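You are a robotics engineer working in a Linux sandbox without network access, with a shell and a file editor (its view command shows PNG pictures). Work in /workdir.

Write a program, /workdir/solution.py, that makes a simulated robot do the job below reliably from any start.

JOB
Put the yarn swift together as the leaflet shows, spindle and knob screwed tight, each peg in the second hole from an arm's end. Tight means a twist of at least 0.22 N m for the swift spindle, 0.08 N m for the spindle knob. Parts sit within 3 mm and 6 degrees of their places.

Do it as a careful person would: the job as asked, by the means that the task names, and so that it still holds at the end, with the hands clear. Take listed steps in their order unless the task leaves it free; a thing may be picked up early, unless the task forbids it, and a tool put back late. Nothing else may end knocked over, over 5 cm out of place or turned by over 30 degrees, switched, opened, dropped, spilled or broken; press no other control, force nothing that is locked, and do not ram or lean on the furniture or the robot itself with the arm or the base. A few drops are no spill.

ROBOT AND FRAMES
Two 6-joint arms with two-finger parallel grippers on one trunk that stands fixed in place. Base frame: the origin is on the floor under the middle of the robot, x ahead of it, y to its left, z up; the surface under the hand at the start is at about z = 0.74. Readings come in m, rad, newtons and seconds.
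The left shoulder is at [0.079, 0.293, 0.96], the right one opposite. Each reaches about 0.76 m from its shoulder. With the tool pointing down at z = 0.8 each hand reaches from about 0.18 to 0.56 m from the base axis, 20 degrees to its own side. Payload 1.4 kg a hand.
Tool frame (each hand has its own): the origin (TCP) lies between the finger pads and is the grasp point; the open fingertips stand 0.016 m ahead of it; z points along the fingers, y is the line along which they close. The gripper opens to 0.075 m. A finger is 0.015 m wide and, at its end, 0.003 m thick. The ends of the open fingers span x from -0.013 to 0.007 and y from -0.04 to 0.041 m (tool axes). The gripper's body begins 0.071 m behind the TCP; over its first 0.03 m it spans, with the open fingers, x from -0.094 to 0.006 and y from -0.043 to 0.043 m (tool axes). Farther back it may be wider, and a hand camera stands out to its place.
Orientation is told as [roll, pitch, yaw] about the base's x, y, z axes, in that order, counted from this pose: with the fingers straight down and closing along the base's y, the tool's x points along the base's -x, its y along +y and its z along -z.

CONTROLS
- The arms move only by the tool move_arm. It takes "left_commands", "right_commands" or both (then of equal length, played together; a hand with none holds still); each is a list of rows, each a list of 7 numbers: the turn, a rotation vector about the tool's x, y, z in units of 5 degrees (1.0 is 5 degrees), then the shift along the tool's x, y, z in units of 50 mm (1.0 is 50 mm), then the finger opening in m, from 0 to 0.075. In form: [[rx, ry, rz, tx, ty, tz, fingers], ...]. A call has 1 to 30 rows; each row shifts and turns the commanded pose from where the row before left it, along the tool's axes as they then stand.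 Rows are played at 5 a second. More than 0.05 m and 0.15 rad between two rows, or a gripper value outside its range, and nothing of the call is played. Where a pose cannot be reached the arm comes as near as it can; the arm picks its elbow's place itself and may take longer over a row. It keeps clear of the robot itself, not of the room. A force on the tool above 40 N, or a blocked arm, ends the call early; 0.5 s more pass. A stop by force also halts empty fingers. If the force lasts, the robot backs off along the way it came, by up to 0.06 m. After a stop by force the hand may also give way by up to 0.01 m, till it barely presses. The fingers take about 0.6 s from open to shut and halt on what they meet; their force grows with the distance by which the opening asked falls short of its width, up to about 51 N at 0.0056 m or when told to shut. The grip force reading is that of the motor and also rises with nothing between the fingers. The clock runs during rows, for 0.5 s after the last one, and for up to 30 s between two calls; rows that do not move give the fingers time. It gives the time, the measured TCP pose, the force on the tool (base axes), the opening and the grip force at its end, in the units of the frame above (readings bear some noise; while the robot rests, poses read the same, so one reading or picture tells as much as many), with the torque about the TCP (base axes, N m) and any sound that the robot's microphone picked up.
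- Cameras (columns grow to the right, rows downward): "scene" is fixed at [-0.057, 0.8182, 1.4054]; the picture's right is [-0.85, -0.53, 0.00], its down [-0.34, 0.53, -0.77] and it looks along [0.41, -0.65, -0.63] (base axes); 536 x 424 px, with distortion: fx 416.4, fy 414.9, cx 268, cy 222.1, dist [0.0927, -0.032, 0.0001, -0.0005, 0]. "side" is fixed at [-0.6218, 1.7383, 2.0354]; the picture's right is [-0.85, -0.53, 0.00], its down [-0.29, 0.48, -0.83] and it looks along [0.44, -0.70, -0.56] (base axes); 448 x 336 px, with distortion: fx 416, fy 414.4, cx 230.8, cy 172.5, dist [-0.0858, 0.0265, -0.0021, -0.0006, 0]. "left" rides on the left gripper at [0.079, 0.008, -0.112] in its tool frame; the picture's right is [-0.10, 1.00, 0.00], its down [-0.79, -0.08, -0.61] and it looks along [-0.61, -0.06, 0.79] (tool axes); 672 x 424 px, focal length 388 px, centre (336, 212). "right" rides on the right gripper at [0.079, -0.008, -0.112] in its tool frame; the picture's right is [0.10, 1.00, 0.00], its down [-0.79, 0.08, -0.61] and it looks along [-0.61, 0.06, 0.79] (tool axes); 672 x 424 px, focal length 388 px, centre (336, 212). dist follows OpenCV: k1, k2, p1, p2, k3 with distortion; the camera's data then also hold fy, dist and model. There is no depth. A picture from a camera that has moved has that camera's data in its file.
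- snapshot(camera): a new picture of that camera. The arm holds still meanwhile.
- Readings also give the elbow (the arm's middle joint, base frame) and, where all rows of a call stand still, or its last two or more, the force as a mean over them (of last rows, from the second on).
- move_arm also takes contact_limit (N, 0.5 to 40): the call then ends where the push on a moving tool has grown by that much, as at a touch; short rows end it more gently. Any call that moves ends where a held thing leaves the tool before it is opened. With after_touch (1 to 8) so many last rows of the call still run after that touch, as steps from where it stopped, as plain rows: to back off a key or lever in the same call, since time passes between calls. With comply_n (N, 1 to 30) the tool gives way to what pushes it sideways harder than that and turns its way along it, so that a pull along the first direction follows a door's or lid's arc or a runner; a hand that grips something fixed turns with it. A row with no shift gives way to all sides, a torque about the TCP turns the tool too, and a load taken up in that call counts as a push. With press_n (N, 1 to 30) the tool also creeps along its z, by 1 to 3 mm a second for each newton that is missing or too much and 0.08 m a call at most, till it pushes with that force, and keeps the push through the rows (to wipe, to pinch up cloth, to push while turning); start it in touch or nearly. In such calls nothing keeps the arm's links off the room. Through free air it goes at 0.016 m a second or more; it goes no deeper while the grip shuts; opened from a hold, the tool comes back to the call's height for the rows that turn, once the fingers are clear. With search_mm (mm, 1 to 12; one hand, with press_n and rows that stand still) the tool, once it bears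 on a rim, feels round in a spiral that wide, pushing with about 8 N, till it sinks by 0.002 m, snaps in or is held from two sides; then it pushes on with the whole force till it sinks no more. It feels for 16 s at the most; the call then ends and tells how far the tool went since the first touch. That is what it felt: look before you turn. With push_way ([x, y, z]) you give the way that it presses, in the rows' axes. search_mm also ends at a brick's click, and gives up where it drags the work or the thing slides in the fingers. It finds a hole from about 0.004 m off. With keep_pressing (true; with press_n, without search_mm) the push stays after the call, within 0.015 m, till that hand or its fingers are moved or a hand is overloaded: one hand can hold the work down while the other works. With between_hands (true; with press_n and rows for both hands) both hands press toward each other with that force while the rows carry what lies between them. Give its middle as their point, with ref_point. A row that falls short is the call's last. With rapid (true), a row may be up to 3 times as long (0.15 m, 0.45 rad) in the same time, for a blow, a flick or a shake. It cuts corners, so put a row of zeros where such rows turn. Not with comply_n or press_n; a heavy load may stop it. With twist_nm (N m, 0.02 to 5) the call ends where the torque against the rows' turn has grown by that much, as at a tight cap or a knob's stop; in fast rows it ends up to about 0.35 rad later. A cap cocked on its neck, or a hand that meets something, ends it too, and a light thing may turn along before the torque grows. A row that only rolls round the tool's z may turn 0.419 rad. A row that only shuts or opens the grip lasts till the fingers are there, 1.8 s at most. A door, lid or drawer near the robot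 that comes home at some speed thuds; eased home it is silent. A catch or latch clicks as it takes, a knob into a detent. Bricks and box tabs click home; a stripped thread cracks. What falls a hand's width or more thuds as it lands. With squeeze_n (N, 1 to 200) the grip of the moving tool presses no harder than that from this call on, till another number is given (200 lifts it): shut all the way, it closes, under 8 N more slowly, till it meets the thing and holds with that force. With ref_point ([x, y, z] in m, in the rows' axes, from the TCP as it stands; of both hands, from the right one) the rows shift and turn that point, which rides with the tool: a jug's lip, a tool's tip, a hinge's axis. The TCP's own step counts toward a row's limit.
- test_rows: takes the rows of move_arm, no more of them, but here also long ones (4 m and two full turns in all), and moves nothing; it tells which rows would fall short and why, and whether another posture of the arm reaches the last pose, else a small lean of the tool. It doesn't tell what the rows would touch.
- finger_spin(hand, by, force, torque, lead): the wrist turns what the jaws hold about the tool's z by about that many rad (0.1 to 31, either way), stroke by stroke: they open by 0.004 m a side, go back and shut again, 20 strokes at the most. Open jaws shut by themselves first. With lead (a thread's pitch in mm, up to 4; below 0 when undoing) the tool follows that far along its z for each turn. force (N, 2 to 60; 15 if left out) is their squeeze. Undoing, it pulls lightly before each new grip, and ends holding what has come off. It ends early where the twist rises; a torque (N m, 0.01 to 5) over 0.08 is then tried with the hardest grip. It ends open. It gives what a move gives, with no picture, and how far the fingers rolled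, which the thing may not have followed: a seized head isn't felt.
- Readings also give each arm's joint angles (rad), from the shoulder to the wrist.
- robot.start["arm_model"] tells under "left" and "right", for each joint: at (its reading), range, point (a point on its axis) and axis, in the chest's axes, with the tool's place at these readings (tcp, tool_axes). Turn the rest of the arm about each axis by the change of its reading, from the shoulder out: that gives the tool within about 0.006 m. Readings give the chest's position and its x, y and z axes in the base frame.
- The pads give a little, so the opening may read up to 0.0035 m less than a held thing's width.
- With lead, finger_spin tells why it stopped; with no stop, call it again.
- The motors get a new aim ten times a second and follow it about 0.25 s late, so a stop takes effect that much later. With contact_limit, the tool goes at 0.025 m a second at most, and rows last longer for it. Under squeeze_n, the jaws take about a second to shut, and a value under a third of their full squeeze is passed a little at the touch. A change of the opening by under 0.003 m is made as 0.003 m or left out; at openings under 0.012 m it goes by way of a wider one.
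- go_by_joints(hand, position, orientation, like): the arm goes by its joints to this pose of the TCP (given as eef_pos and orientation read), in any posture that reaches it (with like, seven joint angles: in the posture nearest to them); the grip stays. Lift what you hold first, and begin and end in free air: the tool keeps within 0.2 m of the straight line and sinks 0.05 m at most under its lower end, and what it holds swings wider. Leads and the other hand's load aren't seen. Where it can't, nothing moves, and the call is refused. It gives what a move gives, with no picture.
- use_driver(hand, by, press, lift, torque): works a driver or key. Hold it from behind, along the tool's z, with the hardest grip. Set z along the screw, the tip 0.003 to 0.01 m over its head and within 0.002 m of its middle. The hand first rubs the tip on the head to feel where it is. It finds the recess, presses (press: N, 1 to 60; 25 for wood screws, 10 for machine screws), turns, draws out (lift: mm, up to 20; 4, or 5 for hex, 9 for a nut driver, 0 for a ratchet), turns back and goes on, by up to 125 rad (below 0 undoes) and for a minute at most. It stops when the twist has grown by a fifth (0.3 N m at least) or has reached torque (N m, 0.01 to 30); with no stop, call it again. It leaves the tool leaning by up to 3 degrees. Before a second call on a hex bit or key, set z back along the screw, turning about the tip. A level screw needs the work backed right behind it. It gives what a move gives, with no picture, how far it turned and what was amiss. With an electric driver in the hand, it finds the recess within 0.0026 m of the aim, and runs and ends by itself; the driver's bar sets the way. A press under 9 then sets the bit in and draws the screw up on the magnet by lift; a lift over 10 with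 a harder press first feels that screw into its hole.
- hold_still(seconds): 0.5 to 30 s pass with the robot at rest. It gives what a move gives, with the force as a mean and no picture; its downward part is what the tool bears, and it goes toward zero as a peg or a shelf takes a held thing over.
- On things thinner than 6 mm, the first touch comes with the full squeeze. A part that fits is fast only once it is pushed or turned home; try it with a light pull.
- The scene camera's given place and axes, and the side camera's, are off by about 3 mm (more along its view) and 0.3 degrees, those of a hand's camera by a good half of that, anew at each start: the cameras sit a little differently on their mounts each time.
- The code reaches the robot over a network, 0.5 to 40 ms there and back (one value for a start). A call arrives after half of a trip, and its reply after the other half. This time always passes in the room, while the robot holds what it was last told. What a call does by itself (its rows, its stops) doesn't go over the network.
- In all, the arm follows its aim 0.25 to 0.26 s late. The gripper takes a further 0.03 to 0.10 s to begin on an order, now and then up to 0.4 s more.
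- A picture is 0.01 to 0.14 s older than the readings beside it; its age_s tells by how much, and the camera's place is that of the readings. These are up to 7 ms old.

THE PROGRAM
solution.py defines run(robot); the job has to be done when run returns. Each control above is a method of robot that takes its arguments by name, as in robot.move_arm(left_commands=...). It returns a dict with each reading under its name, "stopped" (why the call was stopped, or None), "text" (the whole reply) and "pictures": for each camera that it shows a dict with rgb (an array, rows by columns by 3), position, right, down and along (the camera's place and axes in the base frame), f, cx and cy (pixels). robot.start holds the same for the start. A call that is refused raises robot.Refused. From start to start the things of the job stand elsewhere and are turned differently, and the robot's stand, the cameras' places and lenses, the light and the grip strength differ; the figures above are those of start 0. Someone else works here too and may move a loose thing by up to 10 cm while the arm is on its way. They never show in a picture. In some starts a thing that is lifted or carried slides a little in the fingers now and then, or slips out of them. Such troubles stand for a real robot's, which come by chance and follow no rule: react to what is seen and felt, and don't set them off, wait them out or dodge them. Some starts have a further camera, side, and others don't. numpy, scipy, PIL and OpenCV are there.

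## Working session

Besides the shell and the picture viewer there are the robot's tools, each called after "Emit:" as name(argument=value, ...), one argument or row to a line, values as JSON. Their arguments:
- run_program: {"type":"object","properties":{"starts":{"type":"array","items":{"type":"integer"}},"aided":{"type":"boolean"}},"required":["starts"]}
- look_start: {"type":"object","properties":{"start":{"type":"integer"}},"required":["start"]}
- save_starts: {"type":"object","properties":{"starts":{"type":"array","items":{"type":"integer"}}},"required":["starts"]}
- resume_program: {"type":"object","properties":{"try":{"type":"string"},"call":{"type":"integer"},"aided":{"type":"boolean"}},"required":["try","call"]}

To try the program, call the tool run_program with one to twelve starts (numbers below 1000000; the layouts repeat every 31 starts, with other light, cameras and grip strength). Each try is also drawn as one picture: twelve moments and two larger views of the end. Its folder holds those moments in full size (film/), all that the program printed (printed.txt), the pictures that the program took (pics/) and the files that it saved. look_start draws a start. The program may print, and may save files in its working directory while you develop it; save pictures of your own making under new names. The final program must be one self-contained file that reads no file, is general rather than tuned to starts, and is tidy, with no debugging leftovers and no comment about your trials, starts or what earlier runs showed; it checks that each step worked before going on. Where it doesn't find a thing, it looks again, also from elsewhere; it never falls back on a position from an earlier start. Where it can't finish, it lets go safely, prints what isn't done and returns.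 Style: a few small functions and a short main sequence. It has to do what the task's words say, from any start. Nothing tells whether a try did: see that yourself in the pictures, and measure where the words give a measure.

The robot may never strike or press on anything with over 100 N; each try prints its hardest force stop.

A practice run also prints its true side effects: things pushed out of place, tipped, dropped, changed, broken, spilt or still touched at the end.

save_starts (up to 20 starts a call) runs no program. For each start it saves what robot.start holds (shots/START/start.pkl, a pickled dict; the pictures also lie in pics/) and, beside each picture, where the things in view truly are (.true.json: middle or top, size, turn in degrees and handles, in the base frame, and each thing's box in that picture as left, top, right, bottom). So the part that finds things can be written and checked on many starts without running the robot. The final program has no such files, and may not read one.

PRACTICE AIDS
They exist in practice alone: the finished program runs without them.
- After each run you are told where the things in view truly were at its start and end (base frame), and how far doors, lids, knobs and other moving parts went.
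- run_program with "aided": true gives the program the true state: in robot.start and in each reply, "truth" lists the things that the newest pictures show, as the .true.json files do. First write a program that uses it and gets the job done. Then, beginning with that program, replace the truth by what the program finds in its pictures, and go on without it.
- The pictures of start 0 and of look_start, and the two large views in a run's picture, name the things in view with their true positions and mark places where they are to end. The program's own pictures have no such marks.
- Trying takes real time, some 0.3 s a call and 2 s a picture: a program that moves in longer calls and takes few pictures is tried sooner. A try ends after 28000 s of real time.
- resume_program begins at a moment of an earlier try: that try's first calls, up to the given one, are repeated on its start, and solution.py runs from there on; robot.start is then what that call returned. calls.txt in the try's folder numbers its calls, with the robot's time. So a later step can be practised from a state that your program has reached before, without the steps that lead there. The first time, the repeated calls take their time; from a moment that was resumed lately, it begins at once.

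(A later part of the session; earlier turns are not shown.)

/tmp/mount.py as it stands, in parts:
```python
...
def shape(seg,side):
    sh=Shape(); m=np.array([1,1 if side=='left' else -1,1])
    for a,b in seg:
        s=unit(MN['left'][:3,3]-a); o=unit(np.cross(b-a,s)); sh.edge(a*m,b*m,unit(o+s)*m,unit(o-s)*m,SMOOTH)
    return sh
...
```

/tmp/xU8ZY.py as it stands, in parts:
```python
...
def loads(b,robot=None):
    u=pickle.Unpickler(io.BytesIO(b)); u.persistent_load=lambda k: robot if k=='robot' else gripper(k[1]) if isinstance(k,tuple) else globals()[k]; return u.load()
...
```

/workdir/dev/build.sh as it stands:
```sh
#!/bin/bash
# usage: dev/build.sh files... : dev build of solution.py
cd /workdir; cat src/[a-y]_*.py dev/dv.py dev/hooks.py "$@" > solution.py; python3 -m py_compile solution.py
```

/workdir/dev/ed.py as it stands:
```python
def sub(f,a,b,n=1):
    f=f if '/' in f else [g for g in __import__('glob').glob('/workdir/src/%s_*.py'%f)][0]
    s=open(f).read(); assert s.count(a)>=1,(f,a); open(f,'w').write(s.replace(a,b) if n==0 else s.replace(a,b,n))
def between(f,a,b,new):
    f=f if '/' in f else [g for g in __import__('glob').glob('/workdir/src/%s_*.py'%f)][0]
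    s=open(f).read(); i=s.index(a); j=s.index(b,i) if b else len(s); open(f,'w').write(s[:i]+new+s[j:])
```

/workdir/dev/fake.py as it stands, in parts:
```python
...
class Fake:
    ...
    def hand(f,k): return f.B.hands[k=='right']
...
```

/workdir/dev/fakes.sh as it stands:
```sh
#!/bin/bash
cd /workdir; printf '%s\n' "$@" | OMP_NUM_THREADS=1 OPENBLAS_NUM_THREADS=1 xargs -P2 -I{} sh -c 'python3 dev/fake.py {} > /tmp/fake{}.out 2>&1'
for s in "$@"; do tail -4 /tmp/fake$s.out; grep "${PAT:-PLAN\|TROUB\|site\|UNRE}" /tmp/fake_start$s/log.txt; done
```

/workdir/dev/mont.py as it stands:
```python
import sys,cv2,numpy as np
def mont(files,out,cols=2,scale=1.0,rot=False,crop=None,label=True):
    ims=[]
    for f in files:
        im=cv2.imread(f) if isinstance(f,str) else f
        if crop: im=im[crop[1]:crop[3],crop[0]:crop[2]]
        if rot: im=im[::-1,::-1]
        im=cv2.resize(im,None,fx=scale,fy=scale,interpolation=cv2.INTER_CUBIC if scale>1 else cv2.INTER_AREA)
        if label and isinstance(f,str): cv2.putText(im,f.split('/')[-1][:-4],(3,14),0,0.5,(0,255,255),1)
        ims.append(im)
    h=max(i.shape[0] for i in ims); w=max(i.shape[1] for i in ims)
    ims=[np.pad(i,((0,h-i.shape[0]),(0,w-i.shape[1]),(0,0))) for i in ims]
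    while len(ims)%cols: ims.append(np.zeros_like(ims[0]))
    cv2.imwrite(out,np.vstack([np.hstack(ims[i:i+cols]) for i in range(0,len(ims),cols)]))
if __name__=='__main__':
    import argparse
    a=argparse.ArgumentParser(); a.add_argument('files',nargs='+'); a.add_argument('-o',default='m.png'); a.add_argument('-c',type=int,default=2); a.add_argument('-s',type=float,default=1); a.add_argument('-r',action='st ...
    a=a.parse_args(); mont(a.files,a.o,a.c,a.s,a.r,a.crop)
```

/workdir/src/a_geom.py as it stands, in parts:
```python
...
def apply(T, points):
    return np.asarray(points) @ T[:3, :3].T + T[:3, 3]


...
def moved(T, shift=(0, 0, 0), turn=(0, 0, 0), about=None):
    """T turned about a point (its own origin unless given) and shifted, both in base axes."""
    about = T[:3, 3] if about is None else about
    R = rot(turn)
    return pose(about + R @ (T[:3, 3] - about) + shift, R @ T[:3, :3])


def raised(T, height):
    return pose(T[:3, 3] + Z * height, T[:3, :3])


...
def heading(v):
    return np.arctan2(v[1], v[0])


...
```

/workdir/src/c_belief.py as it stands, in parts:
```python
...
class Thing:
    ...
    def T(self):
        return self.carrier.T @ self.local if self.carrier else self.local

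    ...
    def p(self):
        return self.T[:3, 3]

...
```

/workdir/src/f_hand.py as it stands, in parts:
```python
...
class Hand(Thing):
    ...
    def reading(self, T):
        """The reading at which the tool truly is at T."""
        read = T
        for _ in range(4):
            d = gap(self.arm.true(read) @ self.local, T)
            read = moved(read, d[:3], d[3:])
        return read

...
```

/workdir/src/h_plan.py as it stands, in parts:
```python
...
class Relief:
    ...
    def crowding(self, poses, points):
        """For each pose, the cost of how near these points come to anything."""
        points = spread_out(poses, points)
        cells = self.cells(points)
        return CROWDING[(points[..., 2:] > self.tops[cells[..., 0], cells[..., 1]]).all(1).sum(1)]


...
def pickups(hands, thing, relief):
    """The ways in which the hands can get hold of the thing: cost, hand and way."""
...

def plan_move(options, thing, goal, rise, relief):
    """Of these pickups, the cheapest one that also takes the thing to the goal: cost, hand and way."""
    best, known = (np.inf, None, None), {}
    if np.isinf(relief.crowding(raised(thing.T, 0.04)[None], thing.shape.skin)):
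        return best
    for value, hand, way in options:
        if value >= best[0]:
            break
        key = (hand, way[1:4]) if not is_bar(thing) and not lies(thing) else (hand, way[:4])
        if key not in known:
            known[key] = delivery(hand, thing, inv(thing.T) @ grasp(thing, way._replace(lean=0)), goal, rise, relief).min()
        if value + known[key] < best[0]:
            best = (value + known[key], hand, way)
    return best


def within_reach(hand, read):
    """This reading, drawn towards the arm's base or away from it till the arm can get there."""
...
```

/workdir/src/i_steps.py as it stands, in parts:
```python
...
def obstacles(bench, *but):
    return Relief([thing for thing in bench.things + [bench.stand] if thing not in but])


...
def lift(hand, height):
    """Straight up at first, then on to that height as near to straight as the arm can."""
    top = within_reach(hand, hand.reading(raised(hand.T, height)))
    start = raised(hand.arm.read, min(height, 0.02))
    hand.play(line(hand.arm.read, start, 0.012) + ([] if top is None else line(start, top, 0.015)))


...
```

```bash
cd /workdir; cat dev/plantest.py | head -40; cat dev/x.sh; cat dev/dv.py | head -70; cat dev/lg.sh dev/sm.sh dev/pk.py | head -50
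```

```text
exec(open('/workdir/dev/lay.py').read())
LAY=pickle.load(open('/workdir/dev/layouts.pkl','rb'))
def things_of(s): return [Thing('stand',STAND)]+[Thing(n,KINDS[n].shape,T) for n,T in LAY[s]]
HANDS=[FakeHand(1),FakeHand(-1)]
#!/bin/bash
# usage: dev/x.sh <<'E' ... E : runs a snippet after all sources + helpers
cd /workdir; f=$(mktemp /tmp/xXXXX.py); cat src/[a-y]_*.py dev/dv.py - > $f; OMP_NUM_THREADS=1 OPENBLAS_NUM_THREADS=1 python3 $f "$@"
# development helpers (exec'd after the sources)
import pickle,sys,time,json,io,os,glob
sys.path.insert(0,'/workdir/dev')
from mont import mont
np.set_printoptions(suppress=True,linewidth=200,precision=2)
NAMES={'lower swift foot':'lower foot','upper swift foot':'upper foot','bearing ring':'ring','yarn peg':'peg','swift spindle':'spindle','spindle knob':'knob','peg block':'block'}
def shape_of(n):
    return {'lower foot':LOWER_FOOT,'upper foot':UPPER_FOOT,'ring':RING,'lower arm':LOWER_ARM,'upper arm':UPPER_ARM,'peg':PEG,'spindle':SPINDLE,'knob':KNOB,'block':BLOCK}.get(n)
def truth_things(truth):
    out=[]
    for t in truth:
        n=t['name']
        if 'size' not in t or n=='leaflet': continue
        n=NAMES.get(n) or ('upper arm' if t['tilt']>90 else 'lower arm')
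        R=rot(Z*np.radians(t['yaw']))
        if n=='spindle' and t['tilt']>20: R=R@rot(Y*np.radians(t['tilt']))
        out.append(Thing(n,shape_of(n),pose(t['centre'],R)))
    return out
def draw(view,things,scale=2,gamma=1.0,spacing=4.0,only=None):
    im=(255*(np.clip(view.rgb,0,255)[:,:,::-1]/255)**gamma).astype(np.uint8)
    im=cv2.resize(im,None,fx=scale,fy=scale,interpolation=cv2.INTER_CUBIC)
    for t in only or things:
        if not len(t.shape.edges): continue
        rows,nr,ol=view.edges(t,[o for o in things if o is not t],spacing)
        if not len(rows): continue
        px=view.project(apply(t.T,rows[:,:3])); off,w=view.probe(px,nr,ol,rows[:,12]==HOLE,4)
        for u,o,k in zip(px,off,w):
            c=(0,255,0) if abs(o)<1.5 and k>.25 else (0,0,255)
            q=(u+0.5)*scale-0.5
            cv2.circle(im,(int(round(q[0]*8)),int(round(q[1]*8))),8 if scale>1.5 else 5,c,-1,cv2.LINE_AA,3)
    return im
def Tof(read,side):
    return pose(read[side+'_eef_pos'],Rotation.from_euler('xyz',read[side+'_orientation']).as_matrix()@DOWN)
def fmt(d): return '%s mm %s deg'%((np.asarray(d[:3])*1000).round(1),np.degrees(d[3:]).round(1))
class _P(pickle.Pickler):
    def persistent_id(s,o):
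        if hasattr(o,'_is_robot'): return 'robot'
        if isinstance(o,Shape) and len(o.edges)==0 and len(o.hulls)==8: return ('gripper',round(o.hulls[4][1][:,1].max()*-2000))
        if isinstance(o,(type,Shape,Thing)):
            for k,v in globals().items():
                if v is o and (k.isupper() or isinstance(o,type) and o.__module__==Shape.__module__): return k
def dumps(o):
    f=io.BytesIO(); _P(f).dump(o); return f.getvalue()
def loads(b,robot=None):
    u=pickle.Unpickler(io.BytesIO(b)); u.persistent_load=lambda k: robot if k=='robot' else gripper(k[1]) if isinstance(k,tuple) else globals()[k]; return u.load()
def load_looks(run):
    L=[];f=open(sorted(glob.glob('/workdir/runs/%s*'%run))[0]+'/looks.pkl','rb')
    while True:
        try: L.append(pickle.load(f))
        except EOFError: return L
def scene_of(l):
    v=View(dict(l['pic'],rgb=cv2.imdecode(l['pic']['png'],1)),Thing('c',local=l['cam']))
    return v,[Thing(n,shape_of(n),T) for n,T in l['things'] if shape_of(n)]+[Thing('h',gripper(round(o*500)*2),T) for T,o in l['hands']]
#!/bin/bash
# usage: dev/lg.sh [run prefix] : prints a run's log
cd /workdir; d=$(ls -d runs/${1}*/ | tail -1); echo $d; sed 's/left_mean force[^|]*| right_mean force: [^]]*]//; s/the force on the tool changed by as much as was asked; the commanded pose now lies on the row.s line, as far along as the tool got/TOUCH/; s/, /,/g' $d/log.txt | cut -c1-${2:-300}
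#!/bin/bash
# usage: dev/sm.sh RUN [pattern] : short log
cd /workdir; for d in runs/${1}*/; do echo "## $d"; awk '/^ look/{l=$2} /^   #/{n=$1} /^>>|TROUB|PLAN|TRUTH|GIVE/{print "L" l, n, $0}' $d/log.txt | sed 's/  */ /g; s/\[ /[/g; s/ \]/]/g' | grep "${2:-.}" | cut -c1-${3:-150}; done
import sys,re,glob
# compact story of a run
for d in sorted(glob.glob('/workdir/runs/%s*/'%sys.argv[1])):
    if len(sys.argv)>2 and not any(d.endswith('start%s/'%s) for s in sys.argv[2:]): continue
    print('\n##',d.split('/')[-2]); L=0; out=[]; last=None
    for l in open(d+'log.txt'):
        l=re.sub(r' +',' ',l).replace('[ ','[').replace(' ]',']').strip()
        m=re.match(r'look (\d+)',l)
        if m: L=int(m[1]); continue
        if l.startswith('>> peck'):
            m=re.match(r'>> peck (.*) (-?\d+) \[.*\] \[(.*)\]',l); z=float(m[3].split()[2])
            if m[1]!=last: out.append('\n L%d %s:'%(L,m[1])); last=m[1]
            out.append(('t' if m[2]!='0' else 'p')+('*' if z<-2.6 else ''))
        elif l.startswith(('>> sunk','>> home','>> lap')): out.append(' '+l[3:]+' ')
        elif l.startswith(('TROUBLE','GIVE','TRUTH')): out.append('\n L%d '%L+l[:110]); last=None
        elif re.search(r'crack|thud|click|left the tool',l): out.append('\n  !! '+l[:12]+' '+' '.join(re.findall(r'[^|]*(?:crack|thud|click|left the tool)[^|]{0,30}',l[-200:]))[-90:])
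        elif 'tightened' in l: out.append('\n L%d '%L+l[3:70]); last=None
    print(''.join(out))
```

```bash
cd /workdir; cat dev/lay.py | head -40; dev/x.sh <<'E'
exec(open('/workdir/dev/plantest.py').read())
for s,name in ((5,'lower arm'),(25,'lower foot')):
    import glob
    f=sorted(glob.glob('/tmp/fake_start%d/cp_trouble*'%s))[0]
    class R: _is_robot=True
    B,n,_=loads(open(f,'rb').read(),R())
    t=B.parts[name]; rel=obstacles(B,t)
    for u in B.things: print(u.name,u.p.round(3),round(np.degrees(heading(u.T[:3,0]))))
    op=pickups(B.hands,t,rel); print(len(op),[(round(v,1),h.name,np.round(w,2)) for v,h,w in op[:3]])
    print(rel.crowding(raised(t.T,0.04)[None],t.shape.skin))
E
```

```text
def layout(s):
    T={}
    for c in ['scene','left','right','side']:
        try: t=json.load(open(f'/workdir/shots/{s}/pics/000_{c}.true.json'))['things']
        except: continue
        for x in t: T.setdefault((x['name'],tuple(x.get('centre',()))),x)
    return list(T.values())
def topdown(things,label='',sc=420,extra=None):
    im=np.full((int(.75*sc),int(1.2*sc),3),255,np.uint8)
    px=lambda p:np.stack([(0.75-np.asarray(p)[...,1])*sc,(0.8-np.asarray(p)[...,0])*sc],-1).astype(np.int32)
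    for sg in (1,-1):
        for r in (.49,.6): cv2.circle(im,tuple(px(shoulder(sg)).tolist()),int(r*sc),(220,220,220),1)
    col={'lower foot':(0,120,0),'upper foot':(0,200,120),'lower arm':(200,0,0),'upper arm':(250,150,0),'ring':(120,120,120),'knob':(0,0,255),'spindle':(200,0,200),'peg':(0,0,0),'block':(100,170,220)}
    for t in sorted(things,key=lambda t:t.name!='block'):
        for _,c in t.shape.hulls: cv2.fillConvexPoly(im,cv2.convexHull(px(apply(t.T,c))),col.get(t.name,(180,180,180)))
    for a,b in extra or []: cv2.line(im,tuple(px(a).tolist()),tuple(px(b).tolist()),(0,0,255),1)
    cv2.putText(im,str(label),(3,16),0,.55,(0,0,0),1); cv2.rectangle(im,(0,0),(im.shape[1]-1,im.shape[0]-1),(0,0,0))
    return im
class FakeArm: local=np.zeros(18)
class FakeHand:
    def __init__(s,sign): s.sign=sign; s.name='left' if sign>0 else 'right'; s.T=pose([.3,.3*sign,.95],DOWN); s.arm=FakeArm()
    def joints(s,poses): return inverse(s.sign,poses)
    def __repr__(s): return s.name[0]
def fixtures(truth):
    l=[t for t in truth if t['name']=='leaflet']
    return [Thing('stand',STAND)]+[Thing('leaflet',LEAFLET,pose([*t['centre'][:2],TABLE],rot(Z*np.radians(t['yaw']+90)))) for t in l]
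leaflet [0.61 0.28 0.74] 0
block [ 0.41 -0.05  0.76] -72
lower arm [0.24 0.5  0.75] 71
upper arm [0.24 0.03 0.75] -94
lower foot [0.42 0.24 0.75] 60
upper foot [0.42 0.24 0.75] 150
knob [0.43 0.1  0.75] 49
ring [0.42 0.24 0.8 ] 60
spindle [0.42 0.24 0.79] 60
peg [ 0.39 -0.07  0.81] -72
peg [ 0.45 -0.06  0.81] -72
peg [ 0.41 -0.12  0.81] -72
peg [ 0.46 -0.11  0.81] -72
114 [(np.float64(0.3), 'left', array([ 0.  , -0.3 ,  0.  ,  0.03,  0.  ])), (np.float64(0.4), 'left', array([0.  , 0.  , 0.  , 0.03, 0.  ])), (np.float64(0.6), 'left', array([0.  , 0.15, 0.  , 0.03, 0.  ]))]
[inf]
leaflet [0.62 0.15 0.74] -4
block [ 0.52 -0.21  0.76] -121
lower arm [0.45 0.52 0.75] 18
upper arm [ 0.33 -0.14  0.75] -88
lower foot [0.2  0.01 0.75] -83
upper foot [0.52 0.37 0.75] 76
knob [0.46 0.04 0.75] 56
ring [0.4  0.15 0.74] -106
spindle [ 0.65 -0.25  0.76] 64
peg [ 0.48 -0.2   0.81] -121
peg [ 0.53 -0.23  0.81] -121
peg [ 0.46 -0.25  0.81] -121
peg [ 0.51 -0.28  0.81] -121
16 [(np.float64(4.8), 'left', array([ 0.  ,  0.15,  0.08,  0.04, -0.18])), (np.float64(4.9), 'left', array([ 0.  ,  0.  ,  0.08,  0.04, -0.18])), (np.float64(5.0), 'left', array([ 0.  , -0.3 ,  0.05,  0.04, -0.18]))]
[inf]
```

```bash
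cd /workdir; PYTHONPATH=dev python3 - <<'E'
from ed import *
sub('h','''def plan_move(options, thing, goal, rise, relief):''','''def overhang(thing):
    """The shift that draws the thing out from under the robot's stand."""
    points = apply(thing.T, thing.shape.skin)
    return X * np.max(0.18 - points[np.abs(points[:, 1]) < 0.44, 0], initial=0)


def plan_move(options, thing, goal, rise, relief):''')
sub('h','relief.crowding(raised(thing.T, 0.04)[None], thing.shape.skin)','relief.crowding(moved(thing.T, 0.04 * Z + overhang(thing))[None], thing.shape.skin)')
sub('i','top = within_reach(hand, hand.reading(raised(hand.T, height)))','top = within_reach(hand, hand.reading(moved(hand.T, Z * height + (overhang(hand.held) if hand.held else 0))))')
E
dev/build.sh; PAT='TROUB\|UNRE\|relay\|>> turn' dev/fakes.sh 5 25 | cut -c1-170
for s in $(seq 0 30); do echo -n "$s: "; grep '^PLAN' /tmp/fake_start$s/log.txt | grep -v relay | sed 's/\[ */[/; s/lower /L/; s/upper /U/' | awk '{gsub(/[\[\]]/,""); printf "%s %s %s p%s%s%s| ", $2,$3,substr($4,1,1),$6,($7!="0."?" o"$7:""),($9!="0."?" l"$9:"")}'; echo; done | sed 's/spindle/sp/g; s/foot/f/g; s/arm/a/g'
```

```text
The yarn swift is together.
5 robot 532 s, cpu 13 s
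The yarn swift is together.
25 robot 639 s, cpu 24 s
PLAN relay lower arm 1.4 ('left', array([0.  , 0.3 , 0.  , 0.03, 0.  ]), array([0.45, 0.52]))
PLAN relay spindle 5.2 ('right', array([ 0.  ,  0.2 , -0.01,  0.03, -0.4 ]), array([ 0.46, -0.04]))
>> turn -3.14 -3.14 upper arm left [0.   0.   0.07 0.03 0.  ]
0: Lf 0.5 l p0.3| Uf 1.6 l p0.3 o0.05| sp 2.8 l p0.15| ring 1.0 l p0.15| La 2.1 l p0. o0.04| Ua 1.7 l p0.45 o0.04| knob 2.0 l p0.3| peg 0.8 l p0.45| peg 0.9 l p0.45| peg 1.0 l p0.45| peg 1.3 r p0.6| 
1: Lf 0.5 l p0.3| Uf 1.6 l p0.3 o0.05| sp inf N p o l| sp 3.2 l p-0.7 o-0.01| ring 1.7 r p0.45| La 1.0 l p0.3| Ua 1.9 l p0.6 o0.04| knob 3.5 l p0.75| peg 0.8 r p0.3| peg 0.8 r p0.3| peg 2.5 r p0.9| peg 2.7 r p0.9| 
2: Uf 1.3 l p0.3 o0.05| sp 2.9 l p0.7 o-0.01| ring 3.0 r p0.9| La 1.6 l p0. o0.04| Ua 3.0 l p0.3 o-0.04| knob 0.6 l p0.| peg 0.9 r p0.3| peg 1.0 r p0.45| peg 1.3 l p0.45| peg 1.2 l p0.6| 
3: Lf 0.6 l p0.3| Uf 1.9 l p0.3 o0.05| sp 3.0 l p0.7 o-0.01| ring 1.4 l p0.3| La 1.4 l p0.3 o0.03| Ua 1.3 l p0.3 o0.04| knob 3.4 l p0.6| peg 1.0 r p0.45| peg 1.8 r p0.75| peg 3.0 l p0.9| peg 3.3 l p0.9| 
4: Lf 0.6 l p0.3| Uf 1.5 l p0.3 o0.05| sp 4.6 l p0.9 o-0.01 l-0.4| ring 3.8 r p0.6| La 1.1 l p0.3| Ua 1.7 l p0.45 o0.04| knob 1.4 l p0.3| peg 0.8 r p0.3| peg 0.8 r p0.3| peg 2.7 r p0.9| peg 0.8 r p0.3| 
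5: Lf 0.7 l p0.3| Uf 1.4 l p0.3 o0.05| sp 2.0 l p0.6| ring 1.2 l p0.15| La 1.3 l p0.15 o0.03| Ua 1.4 l p0.3 o0.04| knob 0.9 l p0.| peg 0.8 l p0.3| peg 0.9 l p0.45| peg 1.1 l p0.6| peg 1.4 l p0.6| 
6: Lf 0.4 l p0.3| Uf 1.6 l p0.3 o0.05| sp inf N p o l| sp 2.6 l p0.9 o-0.01| ring 1.9 l p0.| La 1.1 l p0.3 o0.03| Ua 1.4 l p0.3 o0.04| knob 2.8 l p0.45| peg 0.8 r p0.15| peg 0.8 r p0.3| peg 1.6 r p0.75| peg 2.7 r p0.9| 
7: Lf 0.5 l p0.3| Uf 1.4 l p0.3 o0.05| sp inf N p o l| sp 3.4 l p0.8 o-0.01| ring 1.0 l p0.15| La 2.1 l p0.3 o0.03| Ua 1.7 l p0.45 o0.04| knob 4.7 r p0.6| peg 0.7 r p0.3| peg 0.7 r p0.3| peg 2.6 r p0.9| peg 2.9 r p0.9| 
8: Lf 0.7 l p0.3| Uf 1.6 l p0.3 o0.05| sp 3.2 r p0.45| ring 1.0 l p0.15| La 5.0 l p0.15 l-0.18| Ua 1.6 l p0.3 o0.04| knob 1.4 l p0.3| peg 0.6 r p0.15| peg 0.8 r p0.3| peg 1.6 r p0.75| peg 2.7 r p0.9| 
9: Lf 0.6 l p0.15| Uf 1.6 l p0.3 o0.05| sp 7.0 l p-0.5 o-0.01 l-0.4| sp 3.2 l p-0.7 o-0.01| ring 1.3 l p0.15| La 1.3 l p0.15 o0.03| Ua 1.3 l p0.3 o0.04| knob 0.8 l p0.| peg 1.0 l p0.45| peg 1.2 l p0.6| peg 1.3 l p0.6| peg 2.2 l p0.75| 
10: Lf 0.5 l p0.3| Uf 1.4 l p0.3 o0.05| sp 5.1 l p0.6 o-0.01 l0.4| ring 2.6 l p0.| La 1.4 l p0.15 o0.03| Ua 1.9 l p0.6 o0.04| knob 1.6 l p0.| peg 0.7 r p0.15| peg 1.4 r p0.6| peg 1.9 r p0.75| peg 0.8 r p0.3| 
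11: Lf 0.5 l p0.15| Uf 1.4 l p0.3 o0.05| sp inf N p o l| sp 3.0 l p-0.7 o-0.01| ring 1.6 r p0.45| La 1.5 l p0.15 o0.03| Ua 1.6 l p0.45 o0.04| knob 1.4 l p0.3| peg 0.8 r p0.15| peg 0.7 r p0.3| peg 2.3 r p0.75| peg 2.7 r p0.9| 
12: Lf 0.6 l p0.3| Uf 1.5 l p0.3 o0.05| sp 5.4 l p-0.5 o-0.01 l0.2| ring 1.0 l p0.15| La 1.9 l p0.15 o0.03| Ua 1.8 l p0.45 o0.04| knob 0.7 l p0.| peg 0.7 r p0.15| peg 0.7 r p0.3| peg 2.5 r p0.9| peg 2.7 l p0.9| 
13: Lf 0.8 l p0.3| Uf 1.3 l p0.3 o0.05| sp 4.0 l p0.6 o-0.01 l-0.2| ring 1.8 l p0.6| La 1.4 l p0.15 o0.03| Ua 3.3 r p0.6 o-0.04| knob 0.8 l p0.| peg 1.0 r p0.45| peg 1.4 l p0.6| peg 1.7 l p0.75| peg 2.9 l p0.9| 
14: Lf 0.8 l p0.3| Uf 1.4 l p0.3 o0.05| sp 6.6 r p-0.6 o0.03 l0.4| ring 3.2 r p0.6| La 1.2 l p0.3 o0.03| Ua 3.5 l p0.3 o0.04| knob 1.2 l p0.15| peg 0.7 r p0.15| peg 1.3 r p0.6| peg 1.5 l p0.6| peg 1.6 l p0.75| 
15: Lf 0.4 l p0.3| Uf 1.6 l p0.3 o0.05| sp 3.2 l p0.45| ring 1.5 l p0.45| La 1.2 l p0.3 o0.03| Ua 1.5 l p0.3 o0.04| knob 2.1 l p0.3| peg 0.9 l p0.45| peg 1.1 l p0.6| peg 1.3 l p0.6| peg 1.8 l p0.6| 
16: Lf 0.8 l p0.45| Uf 1.8 l p0.45 o0.05| sp inf N p o l| sp 3.3 l p0.8 o-0.01| ring 1.3 l p0.| La 1.1 l p0.3| Ua 1.6 l p0.45 o0.04| knob 5.0 l p0.45| peg 0.9 r p0.3| peg 0.8 r p0.45| peg 2.1 l p0.75| peg 0.9 r p0.3| 
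17: Lf 0.7 l p0.15| Uf 1.6 l p0.3 o0.05| sp 2.9 l p0.3| ring 1.3 l p0.3| La 1.3 l p0.15 o0.03| Ua 1.3 l p0.3 o0.04| knob 1.5 l p0.3| peg 0.7 l p0.15| peg 0.7 l p0.3| peg 0.9 l p0.45| peg 1.1 l p0.45| 
18: Lf 0.6 l p0.15| Uf 1.5 l p0.3 o0.05| sp 3.5 l p0.7 o-0.01| ring 2.2 r p0.6| La 1.4 l p0.15 o0.03| Ua 1.4 l p0.3 o0.04| knob 0.9 l p0.| peg 1.0 r p0.3| peg 1.2 r p0.6| peg 1.5 l p0.6| peg 1.8 l p0.75| 
19: Lf 0.6 l p0.3| Uf 1.6 l p0.15 o0.05| sp inf N p o l| sp 3.0 r p-0.7 o-0.01| ring 1.3 l p0.15| La 1.1 l p0.3| Ua 1.6 l p0.3 o0.04| knob 1.3 l p0.| peg 1.1 r p0.45| peg 1.3 r p0.6| peg 2.7 r p0.9| peg 1.3 r p0.6| 
20: Uf 1.4 l p0.3 o0.05| sp 5.4 r p0.9 o0.03| ring 2.7 l p0.3| La 5.2 l p0.15 o0.04 l0.18| Ua 1.5 l p0.3 o0.04| knob 0.6 l p0.| peg 1.0 r p0.3| peg 0.9 r p0.3| peg 1.4 l p0.6| peg 1.8 l p0.75| 
21: Lf 0.5 l p0.15| Uf 1.5 l p0.3 o0.05| sp 4.2 l p0.8 o0.03| ring 1.0 l p0.15| La 1.7 l p0.15 o0.03| Ua 1.7 l p0.45 o0.04| knob 1.6 l p0.3| peg 0.7 r p0.15| peg 0.7 r p0.3| peg 2.7 r p0.9| peg 2.8 r p0.9| 
22: Lf 0.6 l p0.3| Uf 1.8 l p0.3 o0.05| sp 4.2 l p0.7 o0.03| ring 1.4 l p0.| La 1.2 l p0.3 o0.03| Ua 1.3 l p0.3 o0.04| knob 0.6 l p0.| peg 0.9 l p0.45| peg 1.0 l p0.6| peg 1.1 l p0.45| peg 1.6 l p0.6| 
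23: Lf 0.6 l p0.3| Uf 1.5 l p0.3 o0.05| sp 4.2 l p0.7 o0.03| ring 1.4 l p0.3| La 1.4 l p0.3 o0.03| Ua 1.4 l p0.3 o0.04| knob 0.6 l p0.| peg 1.0 l p0.45| peg 1.1 l p0.6| peg 1.1 r p0.45| peg 2.0 l p0.6| 
24: Lf 0.7 l p0.3| Uf 5.3 l p0. o0.05 l0.18| sp inf N p o l| sp 3.1 l p-0.7 o-0.01| ring 1.3 l p0.15| La 1.1 l p0.3| Ua 1.5 l p0.3 o0.04| knob 1.7 l p0.3| peg 1.0 r p0.45| peg 1.2 r p0.6| peg 1.5 l p0.6| peg 2.0 l p0.75| 
25: Lf 5.2 l p0.15 o0.07 l-0.18| Uf 1.5 l p0.3 o0.05| sp inf N p o l| sp 2.6 l p0.9 o-0.01| ring 1.0 l p0.15| La 1.1 l p0.3| Ua 1.8 l p0.45 o0.04| knob 0.8 l p0.| peg 1.0 r p0.45| peg 2.8 l p0.9| peg 3.1 r p0.9| peg 1.0 r p0.45| 
26: Lf 0.5 l p0.3| Uf 1.5 l p0.3 o0.05| sp 5.5 l p0.8 o-0.01 l-0.2| ring 0.9 l p0.15| La 1.2 l p0.3 o0.03| Ua 1.3 l p0.3 o0.04| knob 1.4 l p0.| peg 0.6 l p0.15| peg 0.6 l p0.15| peg 0.9 l p0.45| peg 0.9 l p0.45| 
27: Lf 0.7 l p0.3| Uf 2.2 l p0.45 o0.05| sp 4.3 l p0.7 o-0.01 l-0.4| ring 1.1 l p0.15| La 1.3 l p0.15 o0.03| Ua 1.6 l p0.3 o0.04| knob 1.3 l p0.15| peg 0.9 r p0.3| peg 0.9 r p0.45| peg 2.6 l p0.9| peg 1.0 r p0.45| 
28: Lf 0.9 l p0.15| Uf 1.6 l p0.3 o0.05| sp 5.8 l p0.8 o0.03 l0.4| ring 1.4 l p0.15| La 1.1 l p0.3| Ua 1.7 l p0.45 o0.04| knob 2.6 l p0.45| peg 0.9 r p0.3| peg 0.8 r p0.3| peg 1.7 l p0.6| peg 2.2 l p0.75| 
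29: Lf 1.4 l p0.3| Uf 4.4 l p0.3 o0.05 l-0.18| sp inf N p o l| sp 3.0 r p0.9 o-0.01| ring 1.6 l p0.45| La 1.4 l p0.3 o0.03| Ua 1.5 l p0.3 o0.04| knob 1.4 l p0.| peg 0.7 r p0.15| peg 0.6 r p0.15| peg 1.8 r p0.75| peg 1.9 r p0.75| 
30: Lf 0.6 l p0.3| Uf 1.4 l p0.3 o0.05| sp inf N p o l| sp 3.7 l p0.7 o-0.01| ring 1.5 l p0.3| La 1.2 l p0.3 o0.03| Ua 2.5 r p0.6 o0.04| knob 1.2 l p0.| peg 0.8 r p0.3| peg 1.0 r p0.45| peg 2.5 r p0.9| peg 2.7 l p0.9| 
```

```bash
cd /workdir; cat > dev/final.sh <<'E'
#!/bin/bash
# the self-contained build of solution.py
cd /workdir; cat src/[a-y]_*.py | grep -v '#D$' | cat -s | python3 -c "
import sys,re
s=sys.stdin.read()
s=re.sub(r'\n+(?=(def |class |@functools|# -----))',lambda m:'\n\n\n',s)
s=re.sub(r'(@functools.cache)\n+',r'\1\n',s)
sys.stdout.write(s)" > solution.py; python3 -m py_compile solution.py; wc solution.py
E
chmod +x dev/final.sh; dev/final.sh; sed -n 15,30p solution.py; dev/build.sh
```

```text
 1883 11398 90551 solution.py


# ---------------------------------------------------------------- poses

X, Y, Z = np.eye(3)
DOWN = np.diag([-1.0, 1.0, -1.0])
TABLE = 0.74
RANDOM = np.random.default_rng(0)


def unit(v):
    v = np.asarray(v, float)
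    return v / np.maximum(np.linalg.norm(v, axis=-1, keepdims=True), 1e-12)


def rot(v):
```

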